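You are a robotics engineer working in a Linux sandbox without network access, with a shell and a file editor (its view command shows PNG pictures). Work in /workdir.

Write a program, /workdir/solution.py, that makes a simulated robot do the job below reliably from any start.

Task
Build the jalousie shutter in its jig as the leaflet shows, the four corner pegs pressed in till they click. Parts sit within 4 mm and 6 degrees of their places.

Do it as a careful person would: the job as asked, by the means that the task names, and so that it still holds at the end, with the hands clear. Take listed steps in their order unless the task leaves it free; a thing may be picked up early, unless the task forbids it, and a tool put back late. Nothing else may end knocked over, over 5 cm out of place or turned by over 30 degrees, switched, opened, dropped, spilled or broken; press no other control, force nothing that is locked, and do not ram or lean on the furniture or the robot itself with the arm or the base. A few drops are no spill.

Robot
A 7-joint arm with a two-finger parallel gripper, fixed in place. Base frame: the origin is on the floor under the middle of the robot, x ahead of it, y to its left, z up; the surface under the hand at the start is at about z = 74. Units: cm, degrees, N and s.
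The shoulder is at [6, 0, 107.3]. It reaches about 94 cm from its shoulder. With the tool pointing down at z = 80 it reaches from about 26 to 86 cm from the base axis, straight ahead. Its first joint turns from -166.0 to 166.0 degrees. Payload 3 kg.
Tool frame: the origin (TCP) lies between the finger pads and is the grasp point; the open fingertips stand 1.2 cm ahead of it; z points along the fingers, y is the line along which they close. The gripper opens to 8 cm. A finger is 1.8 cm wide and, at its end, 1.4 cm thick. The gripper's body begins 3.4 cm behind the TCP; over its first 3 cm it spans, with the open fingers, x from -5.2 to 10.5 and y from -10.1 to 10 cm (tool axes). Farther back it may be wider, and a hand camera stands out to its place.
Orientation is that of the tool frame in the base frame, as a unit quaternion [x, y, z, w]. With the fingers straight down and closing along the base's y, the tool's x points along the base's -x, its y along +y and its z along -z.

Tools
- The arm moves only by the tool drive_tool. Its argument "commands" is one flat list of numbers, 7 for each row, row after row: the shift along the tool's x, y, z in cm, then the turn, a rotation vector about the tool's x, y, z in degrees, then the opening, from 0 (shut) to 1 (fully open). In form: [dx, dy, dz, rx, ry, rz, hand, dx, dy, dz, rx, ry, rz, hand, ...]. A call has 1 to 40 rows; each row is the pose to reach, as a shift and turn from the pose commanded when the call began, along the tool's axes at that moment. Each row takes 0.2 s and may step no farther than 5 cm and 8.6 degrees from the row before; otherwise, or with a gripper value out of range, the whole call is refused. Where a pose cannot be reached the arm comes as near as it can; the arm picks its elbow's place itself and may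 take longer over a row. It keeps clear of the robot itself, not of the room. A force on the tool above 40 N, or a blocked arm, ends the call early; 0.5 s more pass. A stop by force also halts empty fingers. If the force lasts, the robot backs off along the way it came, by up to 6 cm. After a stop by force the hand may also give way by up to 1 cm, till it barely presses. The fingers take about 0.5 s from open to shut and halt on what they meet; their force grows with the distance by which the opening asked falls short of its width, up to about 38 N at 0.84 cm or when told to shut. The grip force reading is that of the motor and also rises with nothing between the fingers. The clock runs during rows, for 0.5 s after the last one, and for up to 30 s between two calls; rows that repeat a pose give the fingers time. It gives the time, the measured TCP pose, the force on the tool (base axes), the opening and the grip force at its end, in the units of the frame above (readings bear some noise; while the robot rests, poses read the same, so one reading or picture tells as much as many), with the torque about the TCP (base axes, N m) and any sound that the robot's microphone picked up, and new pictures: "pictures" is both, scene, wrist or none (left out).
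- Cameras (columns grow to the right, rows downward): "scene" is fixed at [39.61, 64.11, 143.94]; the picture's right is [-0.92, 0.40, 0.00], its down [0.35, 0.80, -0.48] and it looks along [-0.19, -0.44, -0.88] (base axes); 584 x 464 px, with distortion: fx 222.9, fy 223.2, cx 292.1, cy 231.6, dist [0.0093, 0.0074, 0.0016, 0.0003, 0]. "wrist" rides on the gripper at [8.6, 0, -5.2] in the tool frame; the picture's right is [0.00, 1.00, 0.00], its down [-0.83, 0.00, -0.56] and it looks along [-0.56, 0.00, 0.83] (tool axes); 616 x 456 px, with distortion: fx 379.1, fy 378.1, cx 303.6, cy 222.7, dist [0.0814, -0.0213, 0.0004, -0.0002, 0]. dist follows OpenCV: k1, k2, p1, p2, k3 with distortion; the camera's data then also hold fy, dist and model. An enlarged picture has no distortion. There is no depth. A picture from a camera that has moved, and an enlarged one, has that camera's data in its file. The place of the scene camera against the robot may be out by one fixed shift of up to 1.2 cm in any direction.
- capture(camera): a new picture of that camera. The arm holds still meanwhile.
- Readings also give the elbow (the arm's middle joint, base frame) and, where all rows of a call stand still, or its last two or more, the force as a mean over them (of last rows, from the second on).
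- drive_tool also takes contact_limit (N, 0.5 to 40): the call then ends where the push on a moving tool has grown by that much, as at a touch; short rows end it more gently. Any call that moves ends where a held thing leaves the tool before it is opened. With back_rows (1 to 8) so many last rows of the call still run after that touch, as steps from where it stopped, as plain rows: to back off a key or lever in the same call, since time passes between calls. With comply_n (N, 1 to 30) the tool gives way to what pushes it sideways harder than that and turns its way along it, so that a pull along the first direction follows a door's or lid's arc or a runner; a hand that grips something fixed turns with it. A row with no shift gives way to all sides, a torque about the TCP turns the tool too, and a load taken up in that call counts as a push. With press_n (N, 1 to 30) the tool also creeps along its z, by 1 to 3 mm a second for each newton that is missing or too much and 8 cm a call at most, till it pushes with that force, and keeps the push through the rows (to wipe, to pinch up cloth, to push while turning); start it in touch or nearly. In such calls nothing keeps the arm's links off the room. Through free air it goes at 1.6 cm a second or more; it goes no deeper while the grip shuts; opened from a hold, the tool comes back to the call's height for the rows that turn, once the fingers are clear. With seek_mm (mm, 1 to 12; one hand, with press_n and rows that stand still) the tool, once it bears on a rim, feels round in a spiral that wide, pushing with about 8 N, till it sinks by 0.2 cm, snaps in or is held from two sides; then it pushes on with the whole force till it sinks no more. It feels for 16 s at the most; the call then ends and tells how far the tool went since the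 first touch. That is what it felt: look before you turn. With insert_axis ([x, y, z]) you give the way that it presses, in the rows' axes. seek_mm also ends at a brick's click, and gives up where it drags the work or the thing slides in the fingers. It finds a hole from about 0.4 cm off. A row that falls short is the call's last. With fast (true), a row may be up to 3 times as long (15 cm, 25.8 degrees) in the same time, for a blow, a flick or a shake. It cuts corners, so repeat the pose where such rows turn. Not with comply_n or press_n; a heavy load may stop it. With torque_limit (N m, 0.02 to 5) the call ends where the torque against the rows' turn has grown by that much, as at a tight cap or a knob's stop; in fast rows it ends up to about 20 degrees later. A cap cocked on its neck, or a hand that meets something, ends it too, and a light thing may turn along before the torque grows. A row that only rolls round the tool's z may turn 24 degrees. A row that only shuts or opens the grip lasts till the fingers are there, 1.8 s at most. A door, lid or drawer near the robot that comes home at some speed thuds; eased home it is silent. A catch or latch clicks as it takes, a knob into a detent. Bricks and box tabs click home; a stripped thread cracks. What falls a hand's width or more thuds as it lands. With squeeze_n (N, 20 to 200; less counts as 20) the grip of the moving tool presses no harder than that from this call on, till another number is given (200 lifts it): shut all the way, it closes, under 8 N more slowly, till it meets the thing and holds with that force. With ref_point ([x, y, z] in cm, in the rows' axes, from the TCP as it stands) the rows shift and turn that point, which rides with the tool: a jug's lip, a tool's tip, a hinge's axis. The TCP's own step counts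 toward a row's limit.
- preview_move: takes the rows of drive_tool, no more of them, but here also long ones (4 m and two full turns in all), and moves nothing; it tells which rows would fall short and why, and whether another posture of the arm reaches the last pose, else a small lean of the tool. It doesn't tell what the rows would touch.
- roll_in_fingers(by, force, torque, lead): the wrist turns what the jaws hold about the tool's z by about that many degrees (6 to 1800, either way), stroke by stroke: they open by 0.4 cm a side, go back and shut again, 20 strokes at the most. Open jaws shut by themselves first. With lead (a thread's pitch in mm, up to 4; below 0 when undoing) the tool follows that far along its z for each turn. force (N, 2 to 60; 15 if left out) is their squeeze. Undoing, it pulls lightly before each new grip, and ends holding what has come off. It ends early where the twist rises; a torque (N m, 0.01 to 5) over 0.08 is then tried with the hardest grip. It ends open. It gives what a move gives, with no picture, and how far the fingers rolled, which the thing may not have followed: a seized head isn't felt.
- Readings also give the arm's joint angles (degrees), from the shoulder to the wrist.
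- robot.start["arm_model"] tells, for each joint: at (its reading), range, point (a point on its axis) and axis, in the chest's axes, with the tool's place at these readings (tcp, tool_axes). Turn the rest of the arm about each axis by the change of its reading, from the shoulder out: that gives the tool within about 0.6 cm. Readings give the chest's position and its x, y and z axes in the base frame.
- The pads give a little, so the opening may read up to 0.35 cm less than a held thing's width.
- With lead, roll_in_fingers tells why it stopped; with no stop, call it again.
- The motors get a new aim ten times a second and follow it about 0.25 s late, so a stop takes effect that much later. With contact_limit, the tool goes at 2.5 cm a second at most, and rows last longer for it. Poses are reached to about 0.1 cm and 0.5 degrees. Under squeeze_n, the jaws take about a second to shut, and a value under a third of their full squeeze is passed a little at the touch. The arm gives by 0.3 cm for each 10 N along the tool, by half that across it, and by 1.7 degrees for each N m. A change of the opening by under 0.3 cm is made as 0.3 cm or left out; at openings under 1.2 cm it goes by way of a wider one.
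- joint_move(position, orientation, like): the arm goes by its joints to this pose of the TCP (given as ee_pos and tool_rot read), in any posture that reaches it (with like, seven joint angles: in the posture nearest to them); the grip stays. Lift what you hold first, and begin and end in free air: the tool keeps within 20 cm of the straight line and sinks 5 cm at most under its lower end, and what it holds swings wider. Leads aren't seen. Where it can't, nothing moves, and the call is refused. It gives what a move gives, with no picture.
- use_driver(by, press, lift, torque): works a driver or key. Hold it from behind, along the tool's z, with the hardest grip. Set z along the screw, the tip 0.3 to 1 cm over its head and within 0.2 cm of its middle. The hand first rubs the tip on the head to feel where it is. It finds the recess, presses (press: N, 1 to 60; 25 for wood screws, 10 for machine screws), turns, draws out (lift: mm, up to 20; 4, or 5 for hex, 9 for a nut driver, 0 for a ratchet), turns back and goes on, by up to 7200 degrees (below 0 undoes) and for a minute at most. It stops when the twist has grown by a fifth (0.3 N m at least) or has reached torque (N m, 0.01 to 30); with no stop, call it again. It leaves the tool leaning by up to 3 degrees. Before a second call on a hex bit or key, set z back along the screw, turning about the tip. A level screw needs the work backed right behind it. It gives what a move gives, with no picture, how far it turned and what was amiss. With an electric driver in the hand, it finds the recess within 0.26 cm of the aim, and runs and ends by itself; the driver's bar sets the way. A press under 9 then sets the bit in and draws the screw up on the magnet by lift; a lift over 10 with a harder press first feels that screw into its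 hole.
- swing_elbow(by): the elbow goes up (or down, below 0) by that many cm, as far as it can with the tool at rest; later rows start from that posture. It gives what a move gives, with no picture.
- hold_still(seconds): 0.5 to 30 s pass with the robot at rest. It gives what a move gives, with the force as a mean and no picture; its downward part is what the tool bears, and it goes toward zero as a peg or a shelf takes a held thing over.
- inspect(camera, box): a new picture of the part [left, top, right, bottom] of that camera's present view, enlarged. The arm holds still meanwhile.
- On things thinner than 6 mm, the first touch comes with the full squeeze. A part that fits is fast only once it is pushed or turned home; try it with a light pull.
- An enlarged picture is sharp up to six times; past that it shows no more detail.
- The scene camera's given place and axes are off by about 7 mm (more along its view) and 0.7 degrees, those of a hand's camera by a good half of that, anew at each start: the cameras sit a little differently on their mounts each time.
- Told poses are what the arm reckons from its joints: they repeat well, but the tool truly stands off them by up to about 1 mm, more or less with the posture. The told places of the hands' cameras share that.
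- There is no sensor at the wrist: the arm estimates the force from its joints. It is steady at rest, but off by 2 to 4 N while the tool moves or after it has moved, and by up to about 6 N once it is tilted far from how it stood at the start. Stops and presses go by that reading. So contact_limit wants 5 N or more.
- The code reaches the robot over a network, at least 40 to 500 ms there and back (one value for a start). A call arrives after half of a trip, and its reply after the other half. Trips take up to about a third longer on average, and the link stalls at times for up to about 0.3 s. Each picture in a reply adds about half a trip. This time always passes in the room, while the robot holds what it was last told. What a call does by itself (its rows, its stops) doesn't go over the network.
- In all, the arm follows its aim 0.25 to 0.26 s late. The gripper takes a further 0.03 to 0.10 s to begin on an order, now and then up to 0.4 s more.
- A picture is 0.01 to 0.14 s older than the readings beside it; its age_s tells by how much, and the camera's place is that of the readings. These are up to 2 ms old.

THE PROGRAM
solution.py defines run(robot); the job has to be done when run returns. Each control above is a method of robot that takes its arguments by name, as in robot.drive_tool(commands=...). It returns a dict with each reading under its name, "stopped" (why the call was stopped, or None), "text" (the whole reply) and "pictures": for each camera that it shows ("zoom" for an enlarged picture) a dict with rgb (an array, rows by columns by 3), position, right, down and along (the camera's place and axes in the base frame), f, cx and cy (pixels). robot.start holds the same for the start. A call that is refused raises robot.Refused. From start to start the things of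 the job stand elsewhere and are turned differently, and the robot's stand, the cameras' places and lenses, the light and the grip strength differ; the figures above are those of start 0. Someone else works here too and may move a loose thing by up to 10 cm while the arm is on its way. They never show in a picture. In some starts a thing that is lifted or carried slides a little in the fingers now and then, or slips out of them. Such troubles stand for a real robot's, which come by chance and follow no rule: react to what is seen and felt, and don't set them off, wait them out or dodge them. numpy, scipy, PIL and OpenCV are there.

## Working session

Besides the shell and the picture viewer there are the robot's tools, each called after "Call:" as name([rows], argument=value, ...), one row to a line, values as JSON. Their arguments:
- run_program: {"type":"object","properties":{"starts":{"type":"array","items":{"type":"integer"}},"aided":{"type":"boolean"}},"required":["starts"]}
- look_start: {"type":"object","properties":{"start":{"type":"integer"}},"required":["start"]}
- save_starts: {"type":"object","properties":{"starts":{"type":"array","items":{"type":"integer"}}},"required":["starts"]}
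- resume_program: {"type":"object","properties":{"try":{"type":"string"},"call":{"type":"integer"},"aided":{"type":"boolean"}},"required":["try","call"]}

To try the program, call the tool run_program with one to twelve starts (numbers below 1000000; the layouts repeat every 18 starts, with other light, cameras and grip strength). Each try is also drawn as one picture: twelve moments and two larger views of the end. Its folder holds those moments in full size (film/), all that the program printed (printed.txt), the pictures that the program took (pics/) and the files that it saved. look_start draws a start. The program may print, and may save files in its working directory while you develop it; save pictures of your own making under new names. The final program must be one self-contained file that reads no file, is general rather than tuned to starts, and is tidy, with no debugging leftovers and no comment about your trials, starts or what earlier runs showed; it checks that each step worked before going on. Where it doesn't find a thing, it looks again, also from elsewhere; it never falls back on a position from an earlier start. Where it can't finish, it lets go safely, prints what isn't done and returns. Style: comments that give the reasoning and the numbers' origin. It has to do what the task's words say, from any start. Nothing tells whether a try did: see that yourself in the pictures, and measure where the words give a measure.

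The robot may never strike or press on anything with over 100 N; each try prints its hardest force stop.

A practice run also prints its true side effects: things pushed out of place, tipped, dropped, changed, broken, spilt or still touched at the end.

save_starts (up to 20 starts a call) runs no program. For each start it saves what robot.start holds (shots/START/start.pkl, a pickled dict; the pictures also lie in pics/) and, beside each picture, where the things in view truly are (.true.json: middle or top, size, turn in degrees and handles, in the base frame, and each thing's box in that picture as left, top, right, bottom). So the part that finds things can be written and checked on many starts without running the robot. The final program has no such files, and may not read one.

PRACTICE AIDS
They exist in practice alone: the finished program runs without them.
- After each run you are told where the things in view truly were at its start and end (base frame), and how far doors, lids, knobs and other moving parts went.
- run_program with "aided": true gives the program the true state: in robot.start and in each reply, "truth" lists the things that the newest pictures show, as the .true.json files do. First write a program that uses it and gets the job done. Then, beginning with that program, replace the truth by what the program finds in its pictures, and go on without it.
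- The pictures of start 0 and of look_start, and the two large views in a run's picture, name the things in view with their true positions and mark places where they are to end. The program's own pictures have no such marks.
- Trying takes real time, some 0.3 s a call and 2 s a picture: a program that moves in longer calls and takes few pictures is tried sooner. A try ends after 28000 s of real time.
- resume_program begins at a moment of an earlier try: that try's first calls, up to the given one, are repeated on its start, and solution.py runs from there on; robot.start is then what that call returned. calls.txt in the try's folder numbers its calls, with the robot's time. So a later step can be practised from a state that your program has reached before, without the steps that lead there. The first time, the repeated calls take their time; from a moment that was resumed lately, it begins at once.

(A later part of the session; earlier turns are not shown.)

```bash
cd /workdir && cat src/c_arm.py src/d_job.py
```

```text
# ---------------------------------------------------------------------------------------------
# The arm
# ---------------------------------------------------------------------------------------------

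FULL_OPENING = 8.0
FINGERTIP = 1.2                          # ahead of the TCP
CAMERA = shift(8.6, 0.0, -5.2) @ turn(y=-34.37) @ turn(z=90)     # as given, in the tool's frame


def facing_down(heading=0.0, lean=0.0):
    """The tool's attitude with the camera looking toward heading and the fingers leaning that way."""
    return turn(z=heading) @ turn(y=180 - lean)


def tilt_and_heading(pose):
    """Splits the tool's attitude into a turn about the vertical and then a tilt about a level axis."""
    axis = np.cross(-Z, pose[:3, 2])
    tilt = axis / (norm(axis) + 1e-12) * np.degrees(np.arctan2(norm(axis), -pose[2, 2]))
    return tilt, bearing(-(turn(*-tilt) @ pose)[:3, 0])


def hand_points(opening):
    """Points on the fingers and on the underside of the hand, in the tool's frame."""
    fingers = [(x, side * (opening / 2 + y), z) for x in (-0.9, 0, 0.9) for side in (-1, 1)
               for y, z in ((0, 1.2), (0.7, 1.2), (1.4, 1.2), (1.4, 0.2), (1.4, -0.8), (2.0, -1.6), (2.6, -2.4))]
    body = [(x, y, -3.45) for x in (-2, 0, 2) for y in np.linspace(-9.4, 9.4, 39)]
    corners = [(x, y, z) for x in (-2, 0, 2) for y in (-10.1, 10.1) for z in np.arange(-4.3, -9, -0.5)]
    brackets = [(x, y, z) for x, z in ((-5.2, -4.4), (9.9, -4.9)) for y in np.linspace(-3, 3, 7)]
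    return np.array(fingers + body + corners + brackets)


def clearance(tool, opening, things):
    """How near the hand comes to any of the things."""
    points = apply(tool, hand_points(opening))
    return min((box_distance(apply(inv(thing.pose), points), thing.shape.boxes).min() for thing in things),
               default=np.inf)


class Mishap(Exception):
    """A step went wrong and may be tried again."""


class Dropped(Mishap):
    """The held part has left the fingers."""


class Arm:
    def __init__(self, robot):
        self.robot, self.reply = robot, robot.start
        self.shoulder = np.add(robot.start['chest position'], (6.0, 0.0, 0.0))
        self.aim, self.asked, self.holding = self.pose, FULL_OPENING, False
        self.mount = np.eye(4)           # the hand camera's true pose against its told one
        self.camera_shifts = []

    @property
    def pose(self):
        pose = shift(*self.reply['ee_pos'])
        pose[:3, :3] = Rotation.from_quat(self.reply['tool_rot']).as_matrix()
        return pose

    def twist(self, pose):
        """About what the last joint reads at this pose; its range is -209 to 119."""
        return wrap(bearing(pose[:3, 3] - self.shoulder) - tilt_and_heading(pose)[1], -225)

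    def reaches(self, pose):
        # The last joint lies 20.7 behind the TCP and 8.8 beside the wrist's centre, which the arm
        # holds easily from 28 to 69.5 from the shoulder.
        flange = pose[:3, 3] - 20.7 * pose[:3, 2] - self.shoulder
        stretch = np.hypot(norm(flange[:2]) - 8.8, flange[2])
        return 28 < stretch < 69.5 and -190 < self.twist(pose) < 106

    def drive(self, poses, **options):
        """Runs through the poses, one a row. Tells whether it got there without a stop."""
        rows = [np.r_[offset(self.aim, pose), self.asked / FULL_OPENING] for pose in poses]
        self.reply = self.robot.drive_tool(commands=np.ravel(rows).tolist(), **options)
        log_call(self, poses[-1], options)  #DBG
        # Rows count from the commanded pose, which isn't told. It is tracked, and pulled toward the
        # noisier reading a little at a time; after a stop only the reading is left.
        miss = offset(poses[-1], self.pose)
        followed = not self.reply['stopped'] and norm(miss[:3]) < 0.2 and norm(miss[3:]) < 0.8
        self.aim = poses[-1] @ from_six(0.3 * miss) if followed else self.pose
        if self.holding and (self.reply['opening'] < 0.15 or 'left the tool' in (self.reply['stopped'] or '')):
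            self.holding = False
            raise Dropped('a part slipped out of the fingers')
        return not self.reply['stopped'] and norm(miss[:3]) < 1.0 and norm(miss[3:]) < 2.0

    def path(self, start, end, step):
        """Rows from start to end that ease in and out and turn the way the last joint allows."""
        first, last = (np.r_[tilt_and_heading(pose)[0], bearing(pose[:3, 3] - self.shoulder) - self.twist(pose)]
                       for pose in (start, end))
        count = int(1.3 * max(norm(end[:3, 3] - start[:3, 3]) / step, norm(last - first) / 7.5)) + 1
        poses = []
        for k in range(1, count + 1):
            share = k / count - 0.3 * np.sin(2 * np.pi * k / count) / (2 * np.pi)
            attitude = first + share * (last - first)
            pose = turn(*attitude[:3]) @ facing_down(attitude[3])
            pose[:3, 3] = start[:3, 3] + share * (end[:3, 3] - start[:3, 3])
            poses.append(pose)
        return poses

    def move(self, *stations, step=4.0, picture=False, exact=False, **options):
        """Goes straight from station to station, with a row's rest at each as the arm lags."""
        poses = []
        for start, end in zip((self.aim, *stations), stations):
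            poses += self.path(start, end, step) + [end]
        if exact:
            # The arm drops the last 0.7 mm and 0.35 degrees of a move that fades out, so end briskly.
            poses[-1:] = [raised(stations[-1], 0.3) @ turn(z=1.5)] * 2 + [stations[-1]] * 2
        if picture:
            poses.append(stations[-1])
        while poses:
            # A call holds 40 rows, and its turns are only unambiguous up to half a turn.
            count = next((k for k, pose in enumerate(poses[:40]) if norm(offset(self.aim, pose)[3:]) > 160), 40)
            rows, poses = poses[:count], poses[count:]
            if not self.drive(rows, **options, **({'pictures': 'wrist'} if picture and not poses else {})):
                return False
        return True

    def travel(self, goal, height, *vias, **options):
        """Up to height, across by way of the vias, and down to the goal."""
        up, over = ([at_height(pose, height)] if pose[2, 3] < height - 0.1 else [] for pose in (self.aim, goal))
        return self.move(*up, *vias, *over, goal, **options)

    def feel(self, goal, limit=8.0):
        """Creeps to the goal till something is touched. Gives how far short of it the tool stands."""
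        way = goal[:3, 3] - self.aim[:3, 3]
        self.move(goal, step=0.5, contact_limit=limit)
        return (goal[:3, 3] - self.pose[:3, 3]) @ way / norm(way)

    def straighten(self):
        """Puts the elbow back on top; it wanders aside over many moves, and that costs reach."""
        if abs(self.reply['joint angles'][2]) > 20:
            self.reply = self.robot.swing_elbow(by=15.0)
            log_call(self, self.aim, {'swing': 1})  #DBG
            self.aim = self.pose

    def set_opening(self, opening):
        self.asked, self.holding = opening, False
        self.drive([self.aim] * 2)
        return self.reply['opening']

    def view(self):
        """The hand camera's picture of this moment."""
        pictures = self.reply.get('pictures') or {}
        if 'wrist' not in pictures:
            pictures = self.robot.capture(camera='wrist')['pictures']
        picture = pictures['wrist']
        # The camera's told place is steadier than the tool's reading, but has one shift against it.
        self.camera_shifts.append(picture['position'] - (self.pose @ CAMERA)[:3, 3])
        view = View({**picture, 'position': picture['position'] - np.median(self.camera_shifts, axis=0)}, self.mount)
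        view.tool, view.opening = view.told @ inv(CAMERA), self.reply['opening']
        return view


# ---------------------------------------------------------------------------------------------
# The bench: what lies where
# ---------------------------------------------------------------------------------------------

TABLE = 74.0
TALLEST = 6.2            # over the table: the pegs in their block, and the tallest thing at the start
SURE = 0.7               # true finds have a quality of about 0.9 and more, false ones under 0.65


class Bench:
    def __init__(self, arm):
        self.arm = arm
        self.jig, self.built, self.loose = None, [], []
        self.seats = {SLAT: list(RACK_SEATS), PEG: list(BLOCK_SEATS)}
        self.stock = {RAIL: 2, STILES[0]: 2, STRIP: 2, SLAT: 0, PEG: 0}      # on the table, not in holders

    @property
    def fixed(self):
        return [self.jig, *self.built]

    @property
    def table(self):
        return self.jig.pose[2, 3] - PLATE

    @property
    def clear(self):
        """The TCP's height at which the empty hand passes over everything."""
        return self.table + TALLEST + 3.5

    def besides(self, *things):
        return [thing for thing in self.fixed + self.loose if thing not in things]

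    def look(self, pose):
        self.arm.asked = FULL_OPENING
        self.arm.travel(pose, self.clear, picture=True)
        view = self.arm.view()
        self.arm.straighten()
        return view

    def look_at(self, point, distance, headings, leans=range(-25, 35, 5)):
        """Looks at a point of the jig's frame, as steeply as the arm can; headings are the jig's too."""
        for lean, heading in itertools.product(leans, headings):
            pose = self.jig.pose @ facing_down(heading, lean)
            pose[:3, 3] = apply(self.jig.pose, point) - pose[:3, :3] @ apply(CAMERA, distance * Z)
            if self.arm.reaches(pose):
                return self.look(pose)
        return self.look(self.arm.aim)

    def find_jig(self):
        scene = View(self.arm.robot.start['pictures']['scene'])
        pose = search(scene, JIG, shift(z=TABLE + PLATE), (40, 20), 80, step=1.5, count=3)[0][1]
        if pose[:2, 1] @ (pose[:2, 3] - self.arm.shoulder[:2]) < 0:
            pose = pose @ turn(z=180)
        self.jig = Thing(JIG, at_height(pose, TABLE + PLATE))
        views = [self.look_at((0, 0, 0), 36, [90])]
        pose = search(views[0], JIG, shift(z=TABLE + PLATE), pose[:3, 3], 4, step=0.7, count=2)[0][1]
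        self.jig.pose = pose if pose[:3, 0] @ self.jig.pose[:3, 0] > 0 else pose @ turn(z=180)
        views.append(self.look_at((30, 0, 0), 42, [80]))
        views.append(self.look_at((0, -3, 0), 35, [90], [15, 5]))
        for heading in (60, 160, 260):
            views.append(self.look(self.jig.pose @ shift(0, -4, 24) @ facing_down(heading)))
        views.append(self.look_at((-29, 0, 0), 44, [270]))
        self.arm.mount, self.jig.pose = calibrate(views, self.jig)
        dbg('mount', offset(np.eye(4), self.arm.mount), 'jig', xyy(self.jig.pose))  #DBG
        for view in views:
            view.pose, view.tool = view.told @ self.arm.mount, view.told @ inv(CAMERA)
        for view in (views[1], views[6], views[0], views[5]):
            self.survey(view)

    def missing(self):
        """(shape, height of its origin over the table, number) of what isn't found yet."""
        wanted = [(holder_shape(part, seats), 0.0, 1) for part, seats in self.seats.items() if seats]
        wanted += [(shape, shape.size[2] / 2, count) for shape, count in self.stock.items()]
        wanted = [(shape, rest, count - len(self.known(shape.name))) for shape, rest, count in wanted]
        return [item for item in wanted if item[2] > 0]

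    def known(self, name):
        return [thing for thing in self.loose if thing.shape.name == name]

    def track(self, thing, view, others):
        """Fits the thing anew near its last place, and tells whether it is there."""
        pose = refine([view], thing.shape, thing.pose, [0.5, 0.5, 0.1, 0.2, 0.2, 2], others,
                      (0.4, 0.3, 0.2, 0.1, 0.05, 0, 0))
        score = quality(view, thing.shape, pose, others)
        dbg('track', thing.shape.name, offset(thing.pose, pose), round(score, 2))  #DBG
        if score > SURE:
            thing.pose = pose
        return score > SURE

    def survey(self, view):
        """Forgets the loose things that this view shows to be gone, and looks for all missing ones."""
        for thing in list(self.loose):
            others = self.besides(thing)
            if shown(view, thing.shape, thing.pose, others) > 0.8 and not self.track(thing, view, others):
                self.loose.remove(thing)
        for shape, rest, count in self.missing():
            hits = search(view, shape, shift(z=self.table + rest), self.jig.pose[:3, 3], 75, others=self.besides())
            dbg('search', shape.name, [(round(q, 2), xyy(inv(self.jig.pose) @ p).round(1).tolist()) for q, p in hits if q > 0.5])  #DBG
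            for score, pose in hits:
                thing, others = Thing(shape, pose), self.besides()
                if count and score > SURE and shown(view, shape, pose, others) > 0.8 and not overlaps(thing, others):
                    thing = slotted(thing, [view]) if shape is STILES[0] else thing
                    if thing:
                        self.loose.append(thing)
                        count -= 1
        show('survey', view, self.loose)  #DBG

    def look_around(self, pose):
        self.survey(self.look_at((inv(self.jig.pose) @ pose)[:3, 3] * (1, 1, 0), 44, [90, 270]))

    def find(self, name):
        """The loose thing of this name that lies nearest to the jig."""
        for x, y in itertools.product((0, 30, -30, 48, -48), (-12, 8)):
            if not self.known(name):
                self.look_around(self.jig.pose @ shift(x, y))
        if not self.known(name):
            raise Mishap(f'no {name} is to be seen')
        return min(self.known(name), key=lambda thing: norm(thing.pose[:3, 3] - self.jig.pose[:3, 3]))
```

```bash
cd /workdir && cat src/e_build.py dev/hooks.py dev/build.py dev/g.py dev/lib.py
```

```text
# ---------------------------------------------------------------------------------------------
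# Building
# ---------------------------------------------------------------------------------------------

class Grip:
    """How a kind of part is taken.

    offsets: from its middle toward the camera, the best first. They bring an end into the picture.
    bite: how far the fingertips reach down from its top. play: between each pad and the part.
    """

    def __init__(self, offsets, bite, play, turns=(0, 180)):
        self.offsets, self.bite, self.play, self.turns = offsets, bite, play, turns

    def pose(self, shape, yaw, along, lean):
        tips = FINGERTIP * np.cos(np.radians(lean)) + 0.9 * np.sin(np.radians(abs(lean)))
        return turn(z=yaw) @ shift(-along, 0, shape.size[2] / 2 - self.bite + tips) @ facing_down(0, lean)


GRIPS = {'rail': Grip((2.5, 3.5, 4.5), 2.0, 0.5),
         'stile': Grip((0, 1, -1, 2, -2, 3, -3), 2.0, 0.5),
         'cover strip': Grip((9.0, 10.0, 11.0), 0.85, 0.5),
         'slat': Grip((2.0, 3.0, 4.0, 5.0), 1.85, 0.2),
         'peg': Grip((0,), 1.25, 0.4, (0, 90, 180, 270))}


class Builder:
    def __init__(self, robot):
        self.arm = Arm(robot)
        self.bench = Bench(self.arm)

    # -- Taking and carrying ---------------------------------------------------------------

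    def plan(self, part, seats, others):
        """The best grasp, as the tool's pose in the part's frame, and the seat that goes with it."""
        arm, grip = self.arm, GRIPS[part.shape.name]
        plans = []
        for yaw, (rank, along), lean in itertools.product(grip.turns, enumerate(grip.offsets), range(0, 25, 4)):
            grasp = grip.pose(part.shape, yaw, along, lean)
            take = part.pose @ grasp
            if arm.reaches(take):
                room = min(clearance(take, part.shape.size[1] + 2 * grip.play, others), 0.3)
                for seat in seats:
                    put = self.bench.jig.pose @ seat @ grasp
                    twist = abs(arm.twist(take) + 30) + abs(arm.twist(put) + 30)
                    if arm.reaches(put):
                        plans.append((rank + lean / 4 - 40 * room + twist / 60, grasp, seat))
                        plans[-1] += (np.array([yaw, along, lean, room, arm.twist(take), arm.twist(put)]),)  #DBG
        if not plans:
            raise Mishap(f'the {part.shape.name} is out of reach')
        dbg('plan', part.shape.name, min(plans, key=lambda plan: plan[0])[3])  #DBG
        return min(plans, key=lambda plan: plan[0])[1:3]

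    def take(self, source, part, seats, others):
        """Grasps the part, which is the source or stands in it. Gives it in the tool's frame."""
        arm, bench = self.arm, self.bench
        grasp, seat = self.plan(part, seats, others)
        arm.asked = part.shape.size[1] + 2 * GRIPS[part.shape.name].play
        above = at_height(part.pose @ grasp, max((part.pose @ grasp)[2, 3] + 2.5, bench.table + TALLEST + 1.8))
        arm.travel(above, bench.clear, exact=True, picture=True)
        view, place = arm.view(), inv(source.pose) @ part.pose
        there = bench.track(source, view, bench.besides(source))
        if there and part is not source:
            part.pose = source.pose @ place
            there = bench.track(part, view, others)
        show('close', view, [source])  #DBG
        if not there:
            raise Mishap(f'the {source.shape.name} is no longer where it was')
        arm.aim = arm.aim @ from_six(0.6 * offset(arm.aim, view.tool))
        goal = part.pose @ grasp
        arm.move(at_height(goal, above[2, 3] - 0.6), exact=True)
        if arm.feel(goal, 6.0) > 0.25:
            arm.move(above, step=1.5)
            raise Mishap(f'the fingers touched something at the {part.shape.name}')
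        opening = arm.asked
        if abs(arm.set_opening(0.0) - part.shape.size[1]) > 0.3:
            arm.set_opening(opening)
            arm.move(above, step=1.5)
            raise Mishap(f'the fingers missed the {part.shape.name}')
        arm.holding = True
        arm.move(raised(goal, bench.table + TALLEST + 1 + part.shape.size[2] / 2 - part.pose[2, 3]), step=1.5, picture=True)
        held = Thing(part.shape, inv(grasp))
        self.in_hand(held, arm.view())
        return held, seat

    def in_hand(self, held, view):
        shape, expected = held.shape, view.tool @ held.pose
        pose = refine([view], shape, expected, [0.2, 0.1, 0.01, 0.3, 0.05, 0.3], slacks=(0.15, 0.1, 0.05, 0.02, 0, 0))
        score = quality(view, shape, pose)
        dbg('tight', offset(expected, pose), round(score, 2))  #DBG
        if score < 0.8 or shape is not SLAT:
            pose = best_nearby(view, shape, expected, (span(1.2, 0.12), [0], span(1.5, 0.15), [0], span(10, 1), [0]), 0.05)
            pose = refine([view], shape, pose, [0.3, 0.1, 0.3, 0.3, 2, 0.3], slacks=(0.15, 0.1, 0.05, 0.02, 0, 0))
            score = quality(view, shape, pose)
        miss = offset(expected, pose)  #DBG
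        dbg('in hand', shape.name, miss, round(score, 2), loud=score < 0.8 or norm(miss[:3]) > 0.25 or norm(miss[3:]) > 1.5)  #DBG
        show('held', view, [Thing(shape, pose)])  #DBG
        held.pose = inv(view.tool) @ pose
        return score

    def fetch(self, kind, seats_for):
        """Takes a part of this kind, from the table or from its holder."""
        bench = self.bench
        for _ in range(5):
            if kind in bench.seats:
                source = bench.find('rack' if kind is SLAT else 'block')
                seats = sorted(bench.seats[kind], key=lambda seat: -norm((source.pose @ seat)[:3, 3] - bench.jig.pose[:3, 3]))
                ends = [seat for seat in seats if seat is bench.seats[kind][0] or seat is bench.seats[kind][-1]]
                left = [seat for seat in bench.seats[kind] if seat is not ends[-1]]
                part = Thing(kind, source.pose @ ends[-1])
                others = bench.besides(source) + [Thing(kind, source.pose @ seat) for seat in left]
            else:
                source = part = bench.find(kind.name)
                others = bench.besides(source)
            try:
                held, seat = self.take(source, part, seats_for(part.shape), others)
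            except Mishap as mishap:
                dbg('mishap', mishap, loud=True)  #DBG
                bench.look_around(source.pose)
                continue
            if part is source:
                bench.stock[kind] -= 1
                bench.loose.remove(source)
            else:
                bench.seats[kind] = left
                if left:
                    source.shape = holder_shape(kind, left)
                else:
                    bench.loose.remove(source)
            return held, seat
        raise Mishap(f'no {kind.name} could be taken')

    def sight(self, held, hover):
        """Carries the part to hover and measures it and the work in one picture.

        Gives the view, and the transform from true poses to those that the arm has to be told.
        """
        arm, bench, shape = self.arm, self.bench, held.shape
        goal = hover @ inv(held.pose)
        height = max(arm.aim[2, 3], goal[2, 3])
        # A long part is turned in front of the jig's middle, so that it swings clear of the leaflet.
        forward = max(0.0, (inv(bench.jig.pose) @ hover)[1, 3] + 6)
        vias = [at_height(shift(*(-forward * bench.jig.pose[:3, 1])) @ goal, height)] * int(shape.size[0] > 30 and forward > 1)
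        arm.travel(goal, height, *vias, step=3.0, picture=True, exact=True)
        view = arm.view()
        arm.aim = arm.aim @ from_six(0.6 * offset(arm.aim, view.tool))
        score = self.in_hand(held, view)
        pose = view.tool @ held.pose
        before = view.pose  #DBG
        told = register(view, bench.fixed, [Thing(shape, pose)])
        dbg('register', offset(before, view.pose))  #DBG
        show('hover', view, bench.fixed + [Thing(shape, view.tool @ held.pose)])  #DBG
        if score < 0.4:
            raise Mishap(f'the {shape.name} is not in the hand')
        return view, told

    def heading(self):
        """Where the camera looks now, in the jig's frame."""
        return tilt_and_heading(inv(self.bench.jig.pose) @ self.arm.aim)[1]

    # -- Rails, stiles and cover strips ----------------------------------------------------

    def lay(self, kind, seats_for, entry, ledge):
        """Lays a long part between the posts.

        Its ends pass the posts' tops at entry over its seat. From ledge down it is hemmed in on
        the inner side as well.
        """
        arm, bench = self.arm, self.bench
        held, seat = self.fetch(kind, seats_for)
        shape, jig = held.shape, bench.jig.pose
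        inward = -seat[:3, 3] * (1, 1, 0) / norm(seat[:2, 3])
        far, inner = -np.sign(held.pose[0, 0]), np.sign(inward @ seat[:3, 1])
        back = -far * seat[:3, 0] * (shape.size[0] / 2 - abs(inv(held.pose)[0, 3]) - 5)
        hover = jig @ shift(*(6 * inward + back)) @ at_height(seat, TALLEST + shape.size[2] / 2)
        _, told = self.sight(held, hover)
        pivot = shift(far * shape.size[0] / 2, 0, POST + 0.2 - entry - seat[2, 3])

        def tool_at(lengthwise, outward, height, pitch):
            pose = seat @ shift(far * lengthwise, -inner * outward, height) @ pivot @ turn(y=far * pitch) @ inv(pivot)
            return told @ jig @ pose @ inv(held.pose)

        wall, inside, pressed = 0.2, max(entry - 0.6, ledge), ledge - 0.15
        stages = np.array([(-0.4, -0.4, entry + 0.5, 5), (-0.4, -0.4, inside, 5), (wall, -0.4, inside, 5),
                           (wall, -0.4, inside, 0), (0, -0.4, pressed, 0), (0, wall, pressed, 0),
                           (0, wall, max(ledge - 0.5, 0), 0), (0, 0.02, 0.1, 0), (0, 0.02, -0.05, 0)])
        arm.travel(tool_at(*stages[0]), arm.aim[2, 3], exact=True)
        rows = []
        for start, end in zip(stages, stages[1:]):
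            count = int(norm((end - start) / (0.5, 0.5, 0.5, 1.2))) + 1
            rows += [tool_at(*(start + (end - start) * min(1, k / count))) for k in range(1, count + 2)]
        arm.drive(rows + rows[-1:], contact_limit=20, pictures='wrist')
        view = arm.view()
        pose = refine([view], shape, view.tool @ held.pose, [0.3, 0.1, 0.3, 0.3, 2, 0.3], bench.fixed)
        dbg('down', offset(told @ jig @ seat, pose), arm.reply['torque'], loud=True)  #DBG
        show('down', view, [Thing(shape, pose)])  #DBG
        arm.set_opening(shape.size[1] + 1.0)
        arm.move(raised(arm.aim, 3), step=1.5)
        view = bench.look_at(seat[:3, 3], 13 + 0.7 * shape.size[0], [self.heading()])
        register(view, bench.fixed, [Thing(shape, jig @ seat)])
        pose = refine([view], shape, jig @ seat, [0.3, 0.3, 0.3, 1, 1, 1], bench.fixed)
        miss, score = offset(jig @ seat, pose), quality(view, shape, pose, bench.fixed)
        dbg('check', shape.name, miss, round(score, 2), loud=True)  #DBG
        show('check', view, bench.fixed + [Thing(shape, pose)])  #DBG
        if score < SURE:
            raise Mishap(f'the {shape.name} is not in its place')
        bench.built.append(Thing(shape, refine([view], shape, jig @ seat, [0.1, 0.1, 0.01, 0.01, 0.01, 0.3], bench.fixed)))

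    # -- Slats -----------------------------------------------------------------------------

    def slot(self, k):
        """The k-th pair of slots in the jig's frame: z up the slot, the origin in a seated slat's middle."""
        ends = sorted((apply(inv(self.bench.jig.pose) @ thing.pose, (SLOTS[k], 0, 0))
                       for thing in self.bench.built if thing.shape.name == 'stile'), key=lambda end: end[1])
        x, y, _ = np.mean(ends, axis=0)
        return shift(x, y, SLOT_LEVEL) @ turn(z=bearing(ends[1] - ends[0]) - 90) @ turn(y=SLOT_LEAN)

    def slide_slat(self, k):
        arm, bench = self.arm, self.bench
        jig = bench.jig.pose
        held, seat = self.fetch(SLAT, lambda shape: [self.slot(k) @ shift(z=3) @ turn(z=yaw) for yaw in (90, -90)])
        facing_way = turn(z=bearing((inv(self.slot(k)) @ seat)[:3, 0]))

        def slat_at(out, tilt, aside=0.0):
            return jig @ self.slot(k) @ shift(aside, 0, out - 1.9) @ turn(y=tilt - SLOT_LEAN) @ shift(z=1.9) @ facing_way

        table = Thing(Shape('table', None, [box((-99, 99), (-99, 99), (-9, -PLATE))], None, []), jig)
        for out, tilt in ((0.8, 40), (1.4, 40), (2.0, 40), (2.8, 38), (3.1, 36), (3.2, 33), (3.3, 30), (3.35, 28), (3.45, 26)):
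            if min(clearance(slat_at(step, tilt) @ inv(held.pose), 2.0, bench.besides() + [table])
                   for step in np.arange(out, 7.5, 0.3)) > 0.25:
                break
        dbg('slat', k, out, tilt, loud=True)  #DBG
        view, told = self.sight(held, slat_at(7.5, tilt))
        tool_at = lambda *place: told @ slat_at(*place) @ inv(held.pose)
        arm.move(tool_at(4.9, tilt, 0.08), exact=True)
        arm.move(tool_at(3.9, tilt, 0.06), tool_at(out, tilt), step=0.5, contact_limit=8)
        dbg('short', offset(arm.pose, tool_at(out, tilt)), arm.reply['force'], loud=True)  #DBG
        show('in', arm.view(), bench.fixed + [Thing(SLAT, inv(told) @ arm.pose @ held.pose)])  #DBG
        arm.set_opening(2.0)
        arm.move(arm.aim @ shift(z=-3), step=1.5)
        for _ in range(3):
            view = bench.look_at(self.slot(k)[:3, 3], 25, [90])
            register(view, bench.fixed)
            home = slat_at(0, SLOT_LEAN)
            pose = best_nearby(view, SLAT, home, ([0], span(0.3, 0.1), np.arange(0, 3.7, 0.1), [0], [0], [0]), 0.04, bench.fixed)
            pose = refine([view], SLAT, pose, [0.2, 0.1, 0.3, 3, 2, 0.5], bench.fixed, (0.1, 0.05, 0, 0))
            miss = offset(home, pose)
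            dbg('slat check', miss, round(quality(view, SLAT, pose, bench.fixed), 2), loud=True)  #DBG
            show('slat', view, bench.fixed + [Thing(SLAT, pose)])  #DBG
            if miss[2] < 0.15:
                break
            arm.asked = 0.0
            tip = lambda out: jig @ self.slot(k) @ shift(z=1.9 + out) @ turn(y=20 - SLOT_LEAN) @ facing_down(90) @ shift(z=-FINGERTIP)
            arm.travel(tip(miss[2] + 1.0), bench.clear + 2)
            dbg('push', arm.feel(tip(0.1), 10), loud=True)  #DBG
            arm.move(arm.aim @ shift(z=-3), step=1.5)
        bench.built.append(Thing(SLAT, home))

    # -- Pegs ------------------------------------------------------------------------------

    def press_peg(self, end, side):
        arm, bench = self.arm, self.bench
        jig = bench.jig.pose
        home = shift(end * HOLE_X, side * HOLE_Y, FRAME + 1.0 - 1.5)
        held, seat = self.fetch(PEG, lambda shape: [home @ turn(z=yaw) for yaw in range(0, 360, 90)])
        view, told = self.sight(held, raised(jig @ seat, 4.4 + 1.5))
        strip = min((t for t in bench.built if t.shape is STRIP), key=lambda t: norm(t.pose[:3, 3] - (jig @ seat)[:3, 3]))
        hole = min(apply(strip.pose, [(-HOLE_X, 0, 0), (HOLE_X, 0, 0)]), key=lambda p: norm(p - (jig @ seat)[:3, 3]))
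        pose = jig @ seat
        pose[:2, 3] = hole[:2]
        goal = told @ pose @ inv(held.pose)
        arm.move(raised(goal, 4.4 + 0.4), exact=True)
        for out in (3.6, 2.6, 1.6, 0.8, 0.4, 0.0, -0.3, -0.6):
            short = arm.feel(raised(goal, out), 25)
            dbg('peg', out, round(short, 2), arm.reply['force'], loud=True)  #DBG
        arm.set_opening(3.0)
        arm.move(raised(arm.aim, 3), step=1.5)
        view = bench.look_at(seat[:3, 3], 18, [self.heading()], [10, 0])
        register(view, bench.fixed)
        fit = refine([view], PEG, pose, [0.05, 0.05, 0.5, 0.1, 0.1, 0.1], bench.fixed)
        dbg('peg check', offset(pose, fit), quality(view, PEG, fit, bench.fixed), loud=True)  #DBG
        show('peg', view, bench.fixed + [Thing(PEG, fit)])  #DBG
        bench.built.append(Thing(PEG, pose))

    # -- The leaflet's steps ---------------------------------------------------------------

    def steps(self):
        either_way = lambda seat: lambda shape: [seat, seat @ turn(z=180)]
        for end in (-1, 1):
            yield 'rail', self.lay, RAIL, either_way(shift(end * (HOLE_X + 0.02), 0, 1.9) @ turn(z=90)), POST, 0.3
        for _ in range(2):
            yield 'stile', self.lay, STILES[0], lambda shape: [shift(0, -HOLE_Y if shape is STILES[1] else HOLE_Y, 1.9)], POST - 1.9, 1.9
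        for k in range(9):
            yield 'slat', self.slide_slat, k
        for side in (1, -1):
            yield 'cover strip', self.lay, STRIP, either_way(shift(0, side * HOLE_Y, FRAME + 0.5)), POST - FRAME, 0.0
        for side, end in itertools.product((1, -1), (-1, 1)):
            yield 'peg', self.press_peg, end, side


def run(robot):
    builder = Builder(robot)
    run_dev(builder)  #DBG

# ---- dev hooks ----
import pickle, time, base64
np.set_printoptions(precision=2, suppress=True, linewidth=200)
_LOG = open('log.txt', 'w')
_N = [0, 0]
def dbg(*a, loud=False):
    print(*a, file=_LOG, flush=True)
    if loud: print(*a)
def log_call(arm, goal, options):
    r = arm.reply; _N[0] += 1
    snd = [l for l in r['text'].split('\n') if not l.startswith(('mean force','time_s','ee_pos','tool_rot','force','torque','opening','grip_force','joint','elbow','chest','picture'))]
    dbg(f"  t={r['time_s']:.1f}", np.array(r['ee_pos']), 'miss', offset(arm.pose, goal), 'F', r['force'], 'op', r['opening'], r['grip_force'],
        'j', np.round(r['joint angles']).astype(int), {k: v for k, v in options.items()}, r['stopped'] or '', snd or '')
def overlay(view, items, s=1.5, others=()):
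    im = cv2.resize(view.rgb, None, fx=s, fy=s, interpolation=cv2.INTER_CUBIC)
    for k, (shape, pose) in enumerate(items):
        e = view.visible(shape, pose, list(others) + [Thing(*it) for j, it in enumerate(items) if j != k])
        if not len(e): continue
        _, _, m, f, sc = view.match(e, pose, 0.03); good = f & (abs(m) < 0.9 + 0.03 * sc)
        for u, g in zip(view.project(apply(pose, e[:, :3]))[0], good):
            u = (u + 0.5) * s - 0.5; cv2.circle(im, (int(round(u[0])), int(round(u[1]))), 1, (0, 255, 0) if g else (255, 0, 255), -1)
    return im
def show(tag, view, things):
    _N[1] += 1; name = f'o{_N[1]:03d}_{tag}'.replace(' ', '_')
    cv2.imwrite(name + '.jpg', overlay(view, [(t.shape, t.pose) for t in things])[:, :, ::-1], [cv2.IMWRITE_JPEG_QUALITY, 85])
    pickle.dump(dict(rgb=cv2.imencode('.png', view.rgb)[1], told=view.told, pose=view.pose, focal=view.focal, centre=view.centre, dist=view.dist, tool=view.tool, opening=view.opening,
                     things=[(t.shape.name, t.pose) for t in things]), open(name + '.pkl', 'wb'))
    dbg('  [', name, ']')
def xyy(p): return np.r_[p[:3, 3], bearing(p[:3, 0])]
RESUME=None; STOP=99
_NAMES={'RAIL':RAIL,'STRIP':STRIP,'SLAT':SLAT,'PEG':PEG,'JIG':JIG,'S1':STILES[1],'S-1':STILES[-1],'S0':STILES[0]}
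def dump_state(b,k):
    n=b.bench; names={id(v):k for k,v in _NAMES.items()}
    f=lambda ts:[(names.get(id(t.shape),t.shape.name),t.pose) for t in ts]
    pickle.dump(dict(k=k,t=b.arm.reply['time_s'],jig=n.jig.pose,built=f(n.built),loose=f(n.loose),mount=b.arm.mount,shifts=b.arm.camera_shifts,seats=[n.seats[SLAT],n.seats[PEG]],
        stock={names[id(s)]:c for s,c in n.stock.items()},aim=b.arm.aim,asked=b.arm.asked,shoulder=b.arm.shoulder),open(f'state{k:02d}.pkl','wb'))
def load_state(b,d):
    n=b.bench; n.jig=Thing(JIG,d['jig']); n.seats={SLAT:d['seats'][0],PEG:d['seats'][1]}; n.stock={_NAMES[k]:c for k,c in d['stock'].items()}
    f=lambda ts:[Thing(_NAMES[k] if k in _NAMES else holder_shape(SLAT if k=='rack' else PEG,n.seats[SLAT if k=='rack' else PEG]),p) for k,p in ts]
    n.built,n.loose=f(d['built']),f(d['loose']); a=b.arm; a.mount,a.camera_shifts,a.aim,a.asked,a.shoulder=d['mount'],d['shifts'],d['aim'],d['asked'],d['shoulder']
    return d['k']
def run_dev(b):
    k0=0
    if RESUME: k0=load_state(b,pickle.loads(base64.b64decode(RESUME)))
    else: b.bench.find_jig()
    for k,(name,f,*a) in enumerate(b.steps()):
        if k<k0: continue
        dump_state(b,k); dbg('=== step',k,name,b.arm.reply['time_s'])
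        if k>=STOP: break
        for _ in range(3):
            try:
                f(*a); break
            except Dropped as e:
                dbg('DROPPED',name,xyy(inv(b.bench.jig.pose)@b.arm.pose),loud=True)
                kind={'rail':RAIL,'stile':STILES[0],'cover strip':STRIP,'slat':SLAT,'peg':PEG}[name]
                b.bench.stock[kind]+=1; b.bench.look_around(b.arm.pose)
                if kind in (SLAT,PEG): return
import sys, glob, re
final='final' in sys.argv
s=''.join(open(f).read() for f in sorted(glob.glob('/workdir/src/*.py')))
if final:
    s=''.join(l for l in s.splitlines(True) if not l.rstrip().endswith('#DBG'))
else:
    s+=open('/workdir/dev/hooks.py').read()
    for a in sys.argv[1:]:
        if a.startswith('R:'):
            import base64,pickle
            run,k=a[2:].split(':'); d=glob.glob(f'/workdir/runs/{run}_*')[0]; raw=open(f'{d}/state{int(k):02d}.pkl','rb').read(); t=pickle.loads(raw)['t']
            print('resume',d.split('/')[-1],[l for l in open(d+'/calls.txt') if abs(float(l.split()[1])-t)<0.11])
            s+=f'\nRESUME={base64.b64encode(raw)!r}\n'; continue
        s+='\n'+(open(a).read() if a.endswith('.py') else a)+'\n'
open('/workdir/solution.py','w').write(s.rstrip()+'\n')
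compile(s,'solution.py','exec'); print(len(s.splitlines()),'lines')
import sys,glob; sys.path.insert(0,'/workdir/dev')
from vis import *
# usage: g.py RUN cols width ids...
d=glob.glob(f'/workdir/runs/{sys.argv[1]}_*')[0]; n=int(sys.argv[2]); w=int(sys.argv[3]); ims=[]
for a in sys.argv[4:]:
    fs=sorted(glob.glob(f'{d}/o{int(a):03d}_*.jpg')) if a.isdigit() else sorted(glob.glob(f'{d}/{a}'))
    for f in fs:
        im=cv2.resize(cv2.imread(f)[:,:,::-1],(w,w*456//616),interpolation=cv2.INTER_AREA)
        cv2.putText(im,f.split('/')[-1],(4,14),0,0.45,(255,255,0),1); ims.append(im)
save('/workdir/v/a.png',grid(ims,n))
import sys, glob, json, pickle, time
sys.path.insert(0,'/workdir/dev')
from vis import load, save, grid
exec(''.join(open(f).read() for f in sorted(glob.glob('/workdir/src/*.py'))),globals())
np.set_printoptions(precision=2,suppress=True,linewidth=160)
def overlay(view,items,s=1.5,others=()):
    im=cv2.resize(view.rgb,None,fx=s,fy=s,interpolation=cv2.INTER_CUBIC)
    for shape,pose in items:
        e=view.visible(shape,pose,others)
        if not len(e): continue
        _,_,m,f,sc=view.match(e,pose,0.03); good=f&(abs(m)<0.9+0.03*sc)
        for u,g in zip(view.project(apply(pose,e[:,:3]))[0],good):
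            u=(u+0.5)*s-0.5; cv2.circle(im,(int(round(u[0])),int(round(u[1]))),1,(0,255,0) if g else (255,0,255),-1)
    return im
def xyy(p): return np.r_[p[:3,3],bearing(p[:3,0])]
def loadv(f):
    d=pickle.load(open(f,'rb')); t=d['told']
    pic=dict(rgb=cv2.imdecode(d['rgb'],1),position=t[:3,3],right=t[:3,0],down=t[:3,1],along=t[:3,2],f=d['focal'][0],fy=d['focal'][1],cx=d['centre'][0],cy=d['centre'][1],dist=d['dist'])
    v=View(pic,inv(t)@d['pose']); v.tool,v.opening=d['tool'],d['opening']; v.things=d['things']; v.name=f
    return v
def dbg(*a,**k): print(*a)
def show(*a): pass
```

View /workdir/start0/pics/000_scene.png

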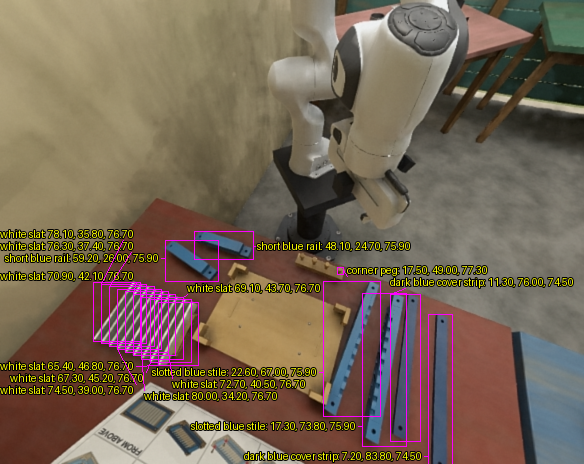

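```bash
cd /workdir && ls runs && ls runs/018_start0 | head -50 && tail -40 runs/018_start0/log.txt | cut -c1-260
```

```text
002_start1
003_start4
004_start4
005_start4
006_start0
007_start0
008_start0
009_start0
010_start0
011_start0
012_start0
013_start0
014_start0
015_start0
016_start0
017_start0
018_start0
calls.txt
film
film.png
log.txt
o001_close.jpg
o001_close.pkl
o002_held.jpg
o002_held.pkl
o003_held.jpg
o003_held.pkl
o004_hover.jpg
o004_hover.pkl
o005_down.jpg
o005_down.pkl
o006_check.jpg
o006_check.pkl
o007_close.jpg
o007_close.pkl
o008_survey.jpg
o008_survey.pkl
o009_close.jpg
o009_close.pkl
o010_held.jpg
o010_held.pkl
o011_held.jpg
o011_held.pkl
o012_hover.jpg
o012_hover.pkl
o013_down.jpg
o013_down.pkl
o014_check.jpg
o014_check.pkl
o015_close.jpg
o015_close.pkl
o016_held.jpg
o016_held.pkl
o017_held.jpg
o017_held.pkl
o018_hover.jpg
o018_hover.pkl
o019_peg.jpg
o019_peg.pkl
pics
printed.txt
solution.py
state13.pkl
state14.pkl
state15.pkl
state16.pkl
track block [ 0.12 -0.02  0.05 -0.09 -0.03  0.16] 0.95
track peg [ 0.03  0.01 -0.02 -0.   -0.    0.01] 0.77
  [ o015_close ]
  t=560.8 [25.94 40.8  82.05] miss [ 0.05 -0.   -0.01 -0.41 -0.11  0.12] F [1.1, 2.4, -1.1] op 2.17 0.0 j [ 40  15  21 147  -6  18 -70] {}  
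  t=562.7 [25.89 40.84 80.18] miss [ 0.12 -0.01 -0.02 -0.3  -0.15  0.12] F [1.8, 1.2, 0.1] op 2.17 0.0 j [ 42  18  19 146  -8  15 -68] {'contact_limit': 6.0}  
  t=564.1 [25.97 40.81 80.19] miss [0.01 0.03 0.   0.13 0.12 0.07] F [1.5, 0.8, 0.4] op 1.47 37.4 j [ 41  18  20 146  -8  16 -68] {}  
  t=566.5 [25.95 40.76 86.93] miss [ 0.02 -0.02 -0.03  0.04  0.08  0.1 ] F [1.4, -0.8, -0.5] op 1.47 38.0 j [ 36   6  27 147   2  26 -75] {'pictures': 'wrist'}  
tight [-0.01  0.05  0.    0.05 -0.    0.  ] 0.83
in hand peg [-0.58  0.02  0.24 -0.02  2.58 -0.  ] 0.85
  [ o016_held ]
  t=571.6 [35.89 72.6  86.79] miss [ 0.02  0.02 -0.07  0.03 -0.1   0.05] F [0.7, 0.6, 0.9] op 1.47 38.1 j [ 55  59  20  60 -12  61 -64] {'pictures': 'wrist'}  
tight [ 0.  0. -0. -0. -0. -0.] 0.77
in hand peg [ 0.89  0.03 -0.33  0.01 -3.96  0.  ] 0.94
  [ o017_held ]
register [-0.03  0.01 -0.    0.02  0.1   0.04]
  [ o018_hover ]
  t=573.7 [36.32 72.06 86.13] miss [ 0.04 -0.08  0.03 -0.06  0.33  0.17] F [0.3, 0.6, 0.9] op 1.47 37.7 j [ 56  59  18  60 -14  62 -63] {}  
  t=575.5 [36.35 72.12 85.49] miss [ 0.09 -0.01  0.59 -0.1   0.23  0.03] F [-0.4, -1.9, 8.4] op 1.47 37.7 j [ 56  60  18  59 -15  61 -63] {'contact_limit': 25}  
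peg 3.6 0.59 [-0.4, -1.9, 8.4]
  t=577.5 [36.42 72.43 85.25] miss [ 0.3   0.28  1.33 -0.61  0.19  0.19] F [-2.2, -0.1, 27.8] op 1.5 37.9 j [ 57  61  18  58 -15  61 -63] {'contact_limit': 25}  
peg 2.6 1.36 [-2.2, -0.1, 27.8]
  t=579.1 [36.4  72.27 84.54] miss [ 0.21  0.14  1.63 -0.25  0.16  0.03] F [-0.8, -0.7, 3.2] op 1.5 37.8 j [ 56  61  18  59 -15  61 -63] {'contact_limit': 25} stopped in row 5: the force on the tool passed its limit at 40 N (the readings are from after the sto
peg 1.6 1.65 [-0.8, -0.7, 3.2]
  t=581.2 [36.51 72.49 84.48] miss [ 0.33  0.39  2.36 -0.51  0.14 -0.07] F [-0.2, -0.6, 3.2] op 1.5 38.3 j [ 57  62  18  58 -15  61 -63] {'contact_limit': 25} stopped in row 7: the force on the tool changed by as much as was asked; the commanded pose now lies 
peg 0.8 2.4 [-0.2, -0.6, 3.2]
  t=583.3 [36.4  72.41 84.45] miss [ 0.35  0.24  2.74  0.02 -0.07  0.02] F [0.3, 1.2, 3.6] op 1.5 37.4 j [ 57  62  18  57 -15  62 -63] {'contact_limit': 25} stopped in row 6: the force on the tool changed by as much as was asked; the commanded pose now lies on
peg 0.4 2.77 [0.3, 1.2, 3.6]
  t=585.4 [36.43 72.4  84.4 ] miss [ 0.34  0.25  3.09  0.12 -0.12 -0.08] F [0.1, -1.3, 5.4] op 1.5 38.1 j [ 57  62  18  57 -15  62 -63] {'contact_limit': 25} stopped in row 7: the force on the tool changed by as much as was asked; the commanded pose now lies o
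peg 0.0 3.12 [0.1, -1.3, 5.4]
  t=587.6 [36.47 72.49 84.34] miss [ 0.39  0.37  3.32 -0.45 -0.01 -0.07] F [0.3, 0.1, 4.2] op 1.5 38.6 j [ 57  62  18  57 -15  61 -63] {'contact_limit': 25} stopped in row 7: the force on the tool changed by as much as was asked; the commanded pose now lies on
peg -0.3 3.36 [0.3, 0.1, 4.2]
  t=589.7 [36.47 72.49 84.31] miss [ 0.4   0.36  3.59 -0.08 -0.03  0.43] F [1.7, 0.9, 6.0] op 1.5 38.0 j [ 57  62  18  57 -15  62 -63] {'contact_limit': 25} stopped in row 7: the force on the tool changed by as much as was asked; the commanded pose now lies on
peg -0.6 3.63 [1.7, 0.9, 6.0]
  t=591.5 [36.46 72.47 84.29] miss [-0.01 -0.02 -0.02  0.11 -0.04 -0.  ] F [-1.3, 1.0, -0.5] op 3.01 0.0 j [ 57  62  18  57 -15  62 -63] {}  ['stops so far: 1, the hardest at 40 N']
  t=593.1 [36.49 72.39 87.26] miss [-0.08 -0.05 -0.04  0.67  0.22 -0.02] F [-0.9, 0.6, -0.1] op 3.01 0.0 j [ 56  60  19  56 -15  65 -64] {}  ['stops so far: 1, the hardest at 40 N']
  t=594.8 [38.48 69.92 87.47] miss [-0.03 -0.04 -0.03  0.35 -0.19 -0.47] F [-0.4, 1.4, 0.1] op 7.98 0.1 j [ 49  55  22  68 -10  57 -68] {'pictures': 'wrist'}  ['stops so far: 1, the hardest at 40 N']
  t=596.3 [38.5  69.89 87.49] miss [-0.05 -0.04  0.    0.24  0.12 -0.22] F [0.6, 0.1, 0.2] op 7.98 0.2 j [ 56  53  11  68   1  56 -73] {'swing': 1}  ['out of reach, approached as far as the arm can: row 1', 'stops so far: 1, the hardest at 40 N']
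peg check [ 0.    0.    0.06 -0.    0.   -0.  ] 0.02403846153846154
  [ o019_peg ]
=== step 16 peg 596.3
```

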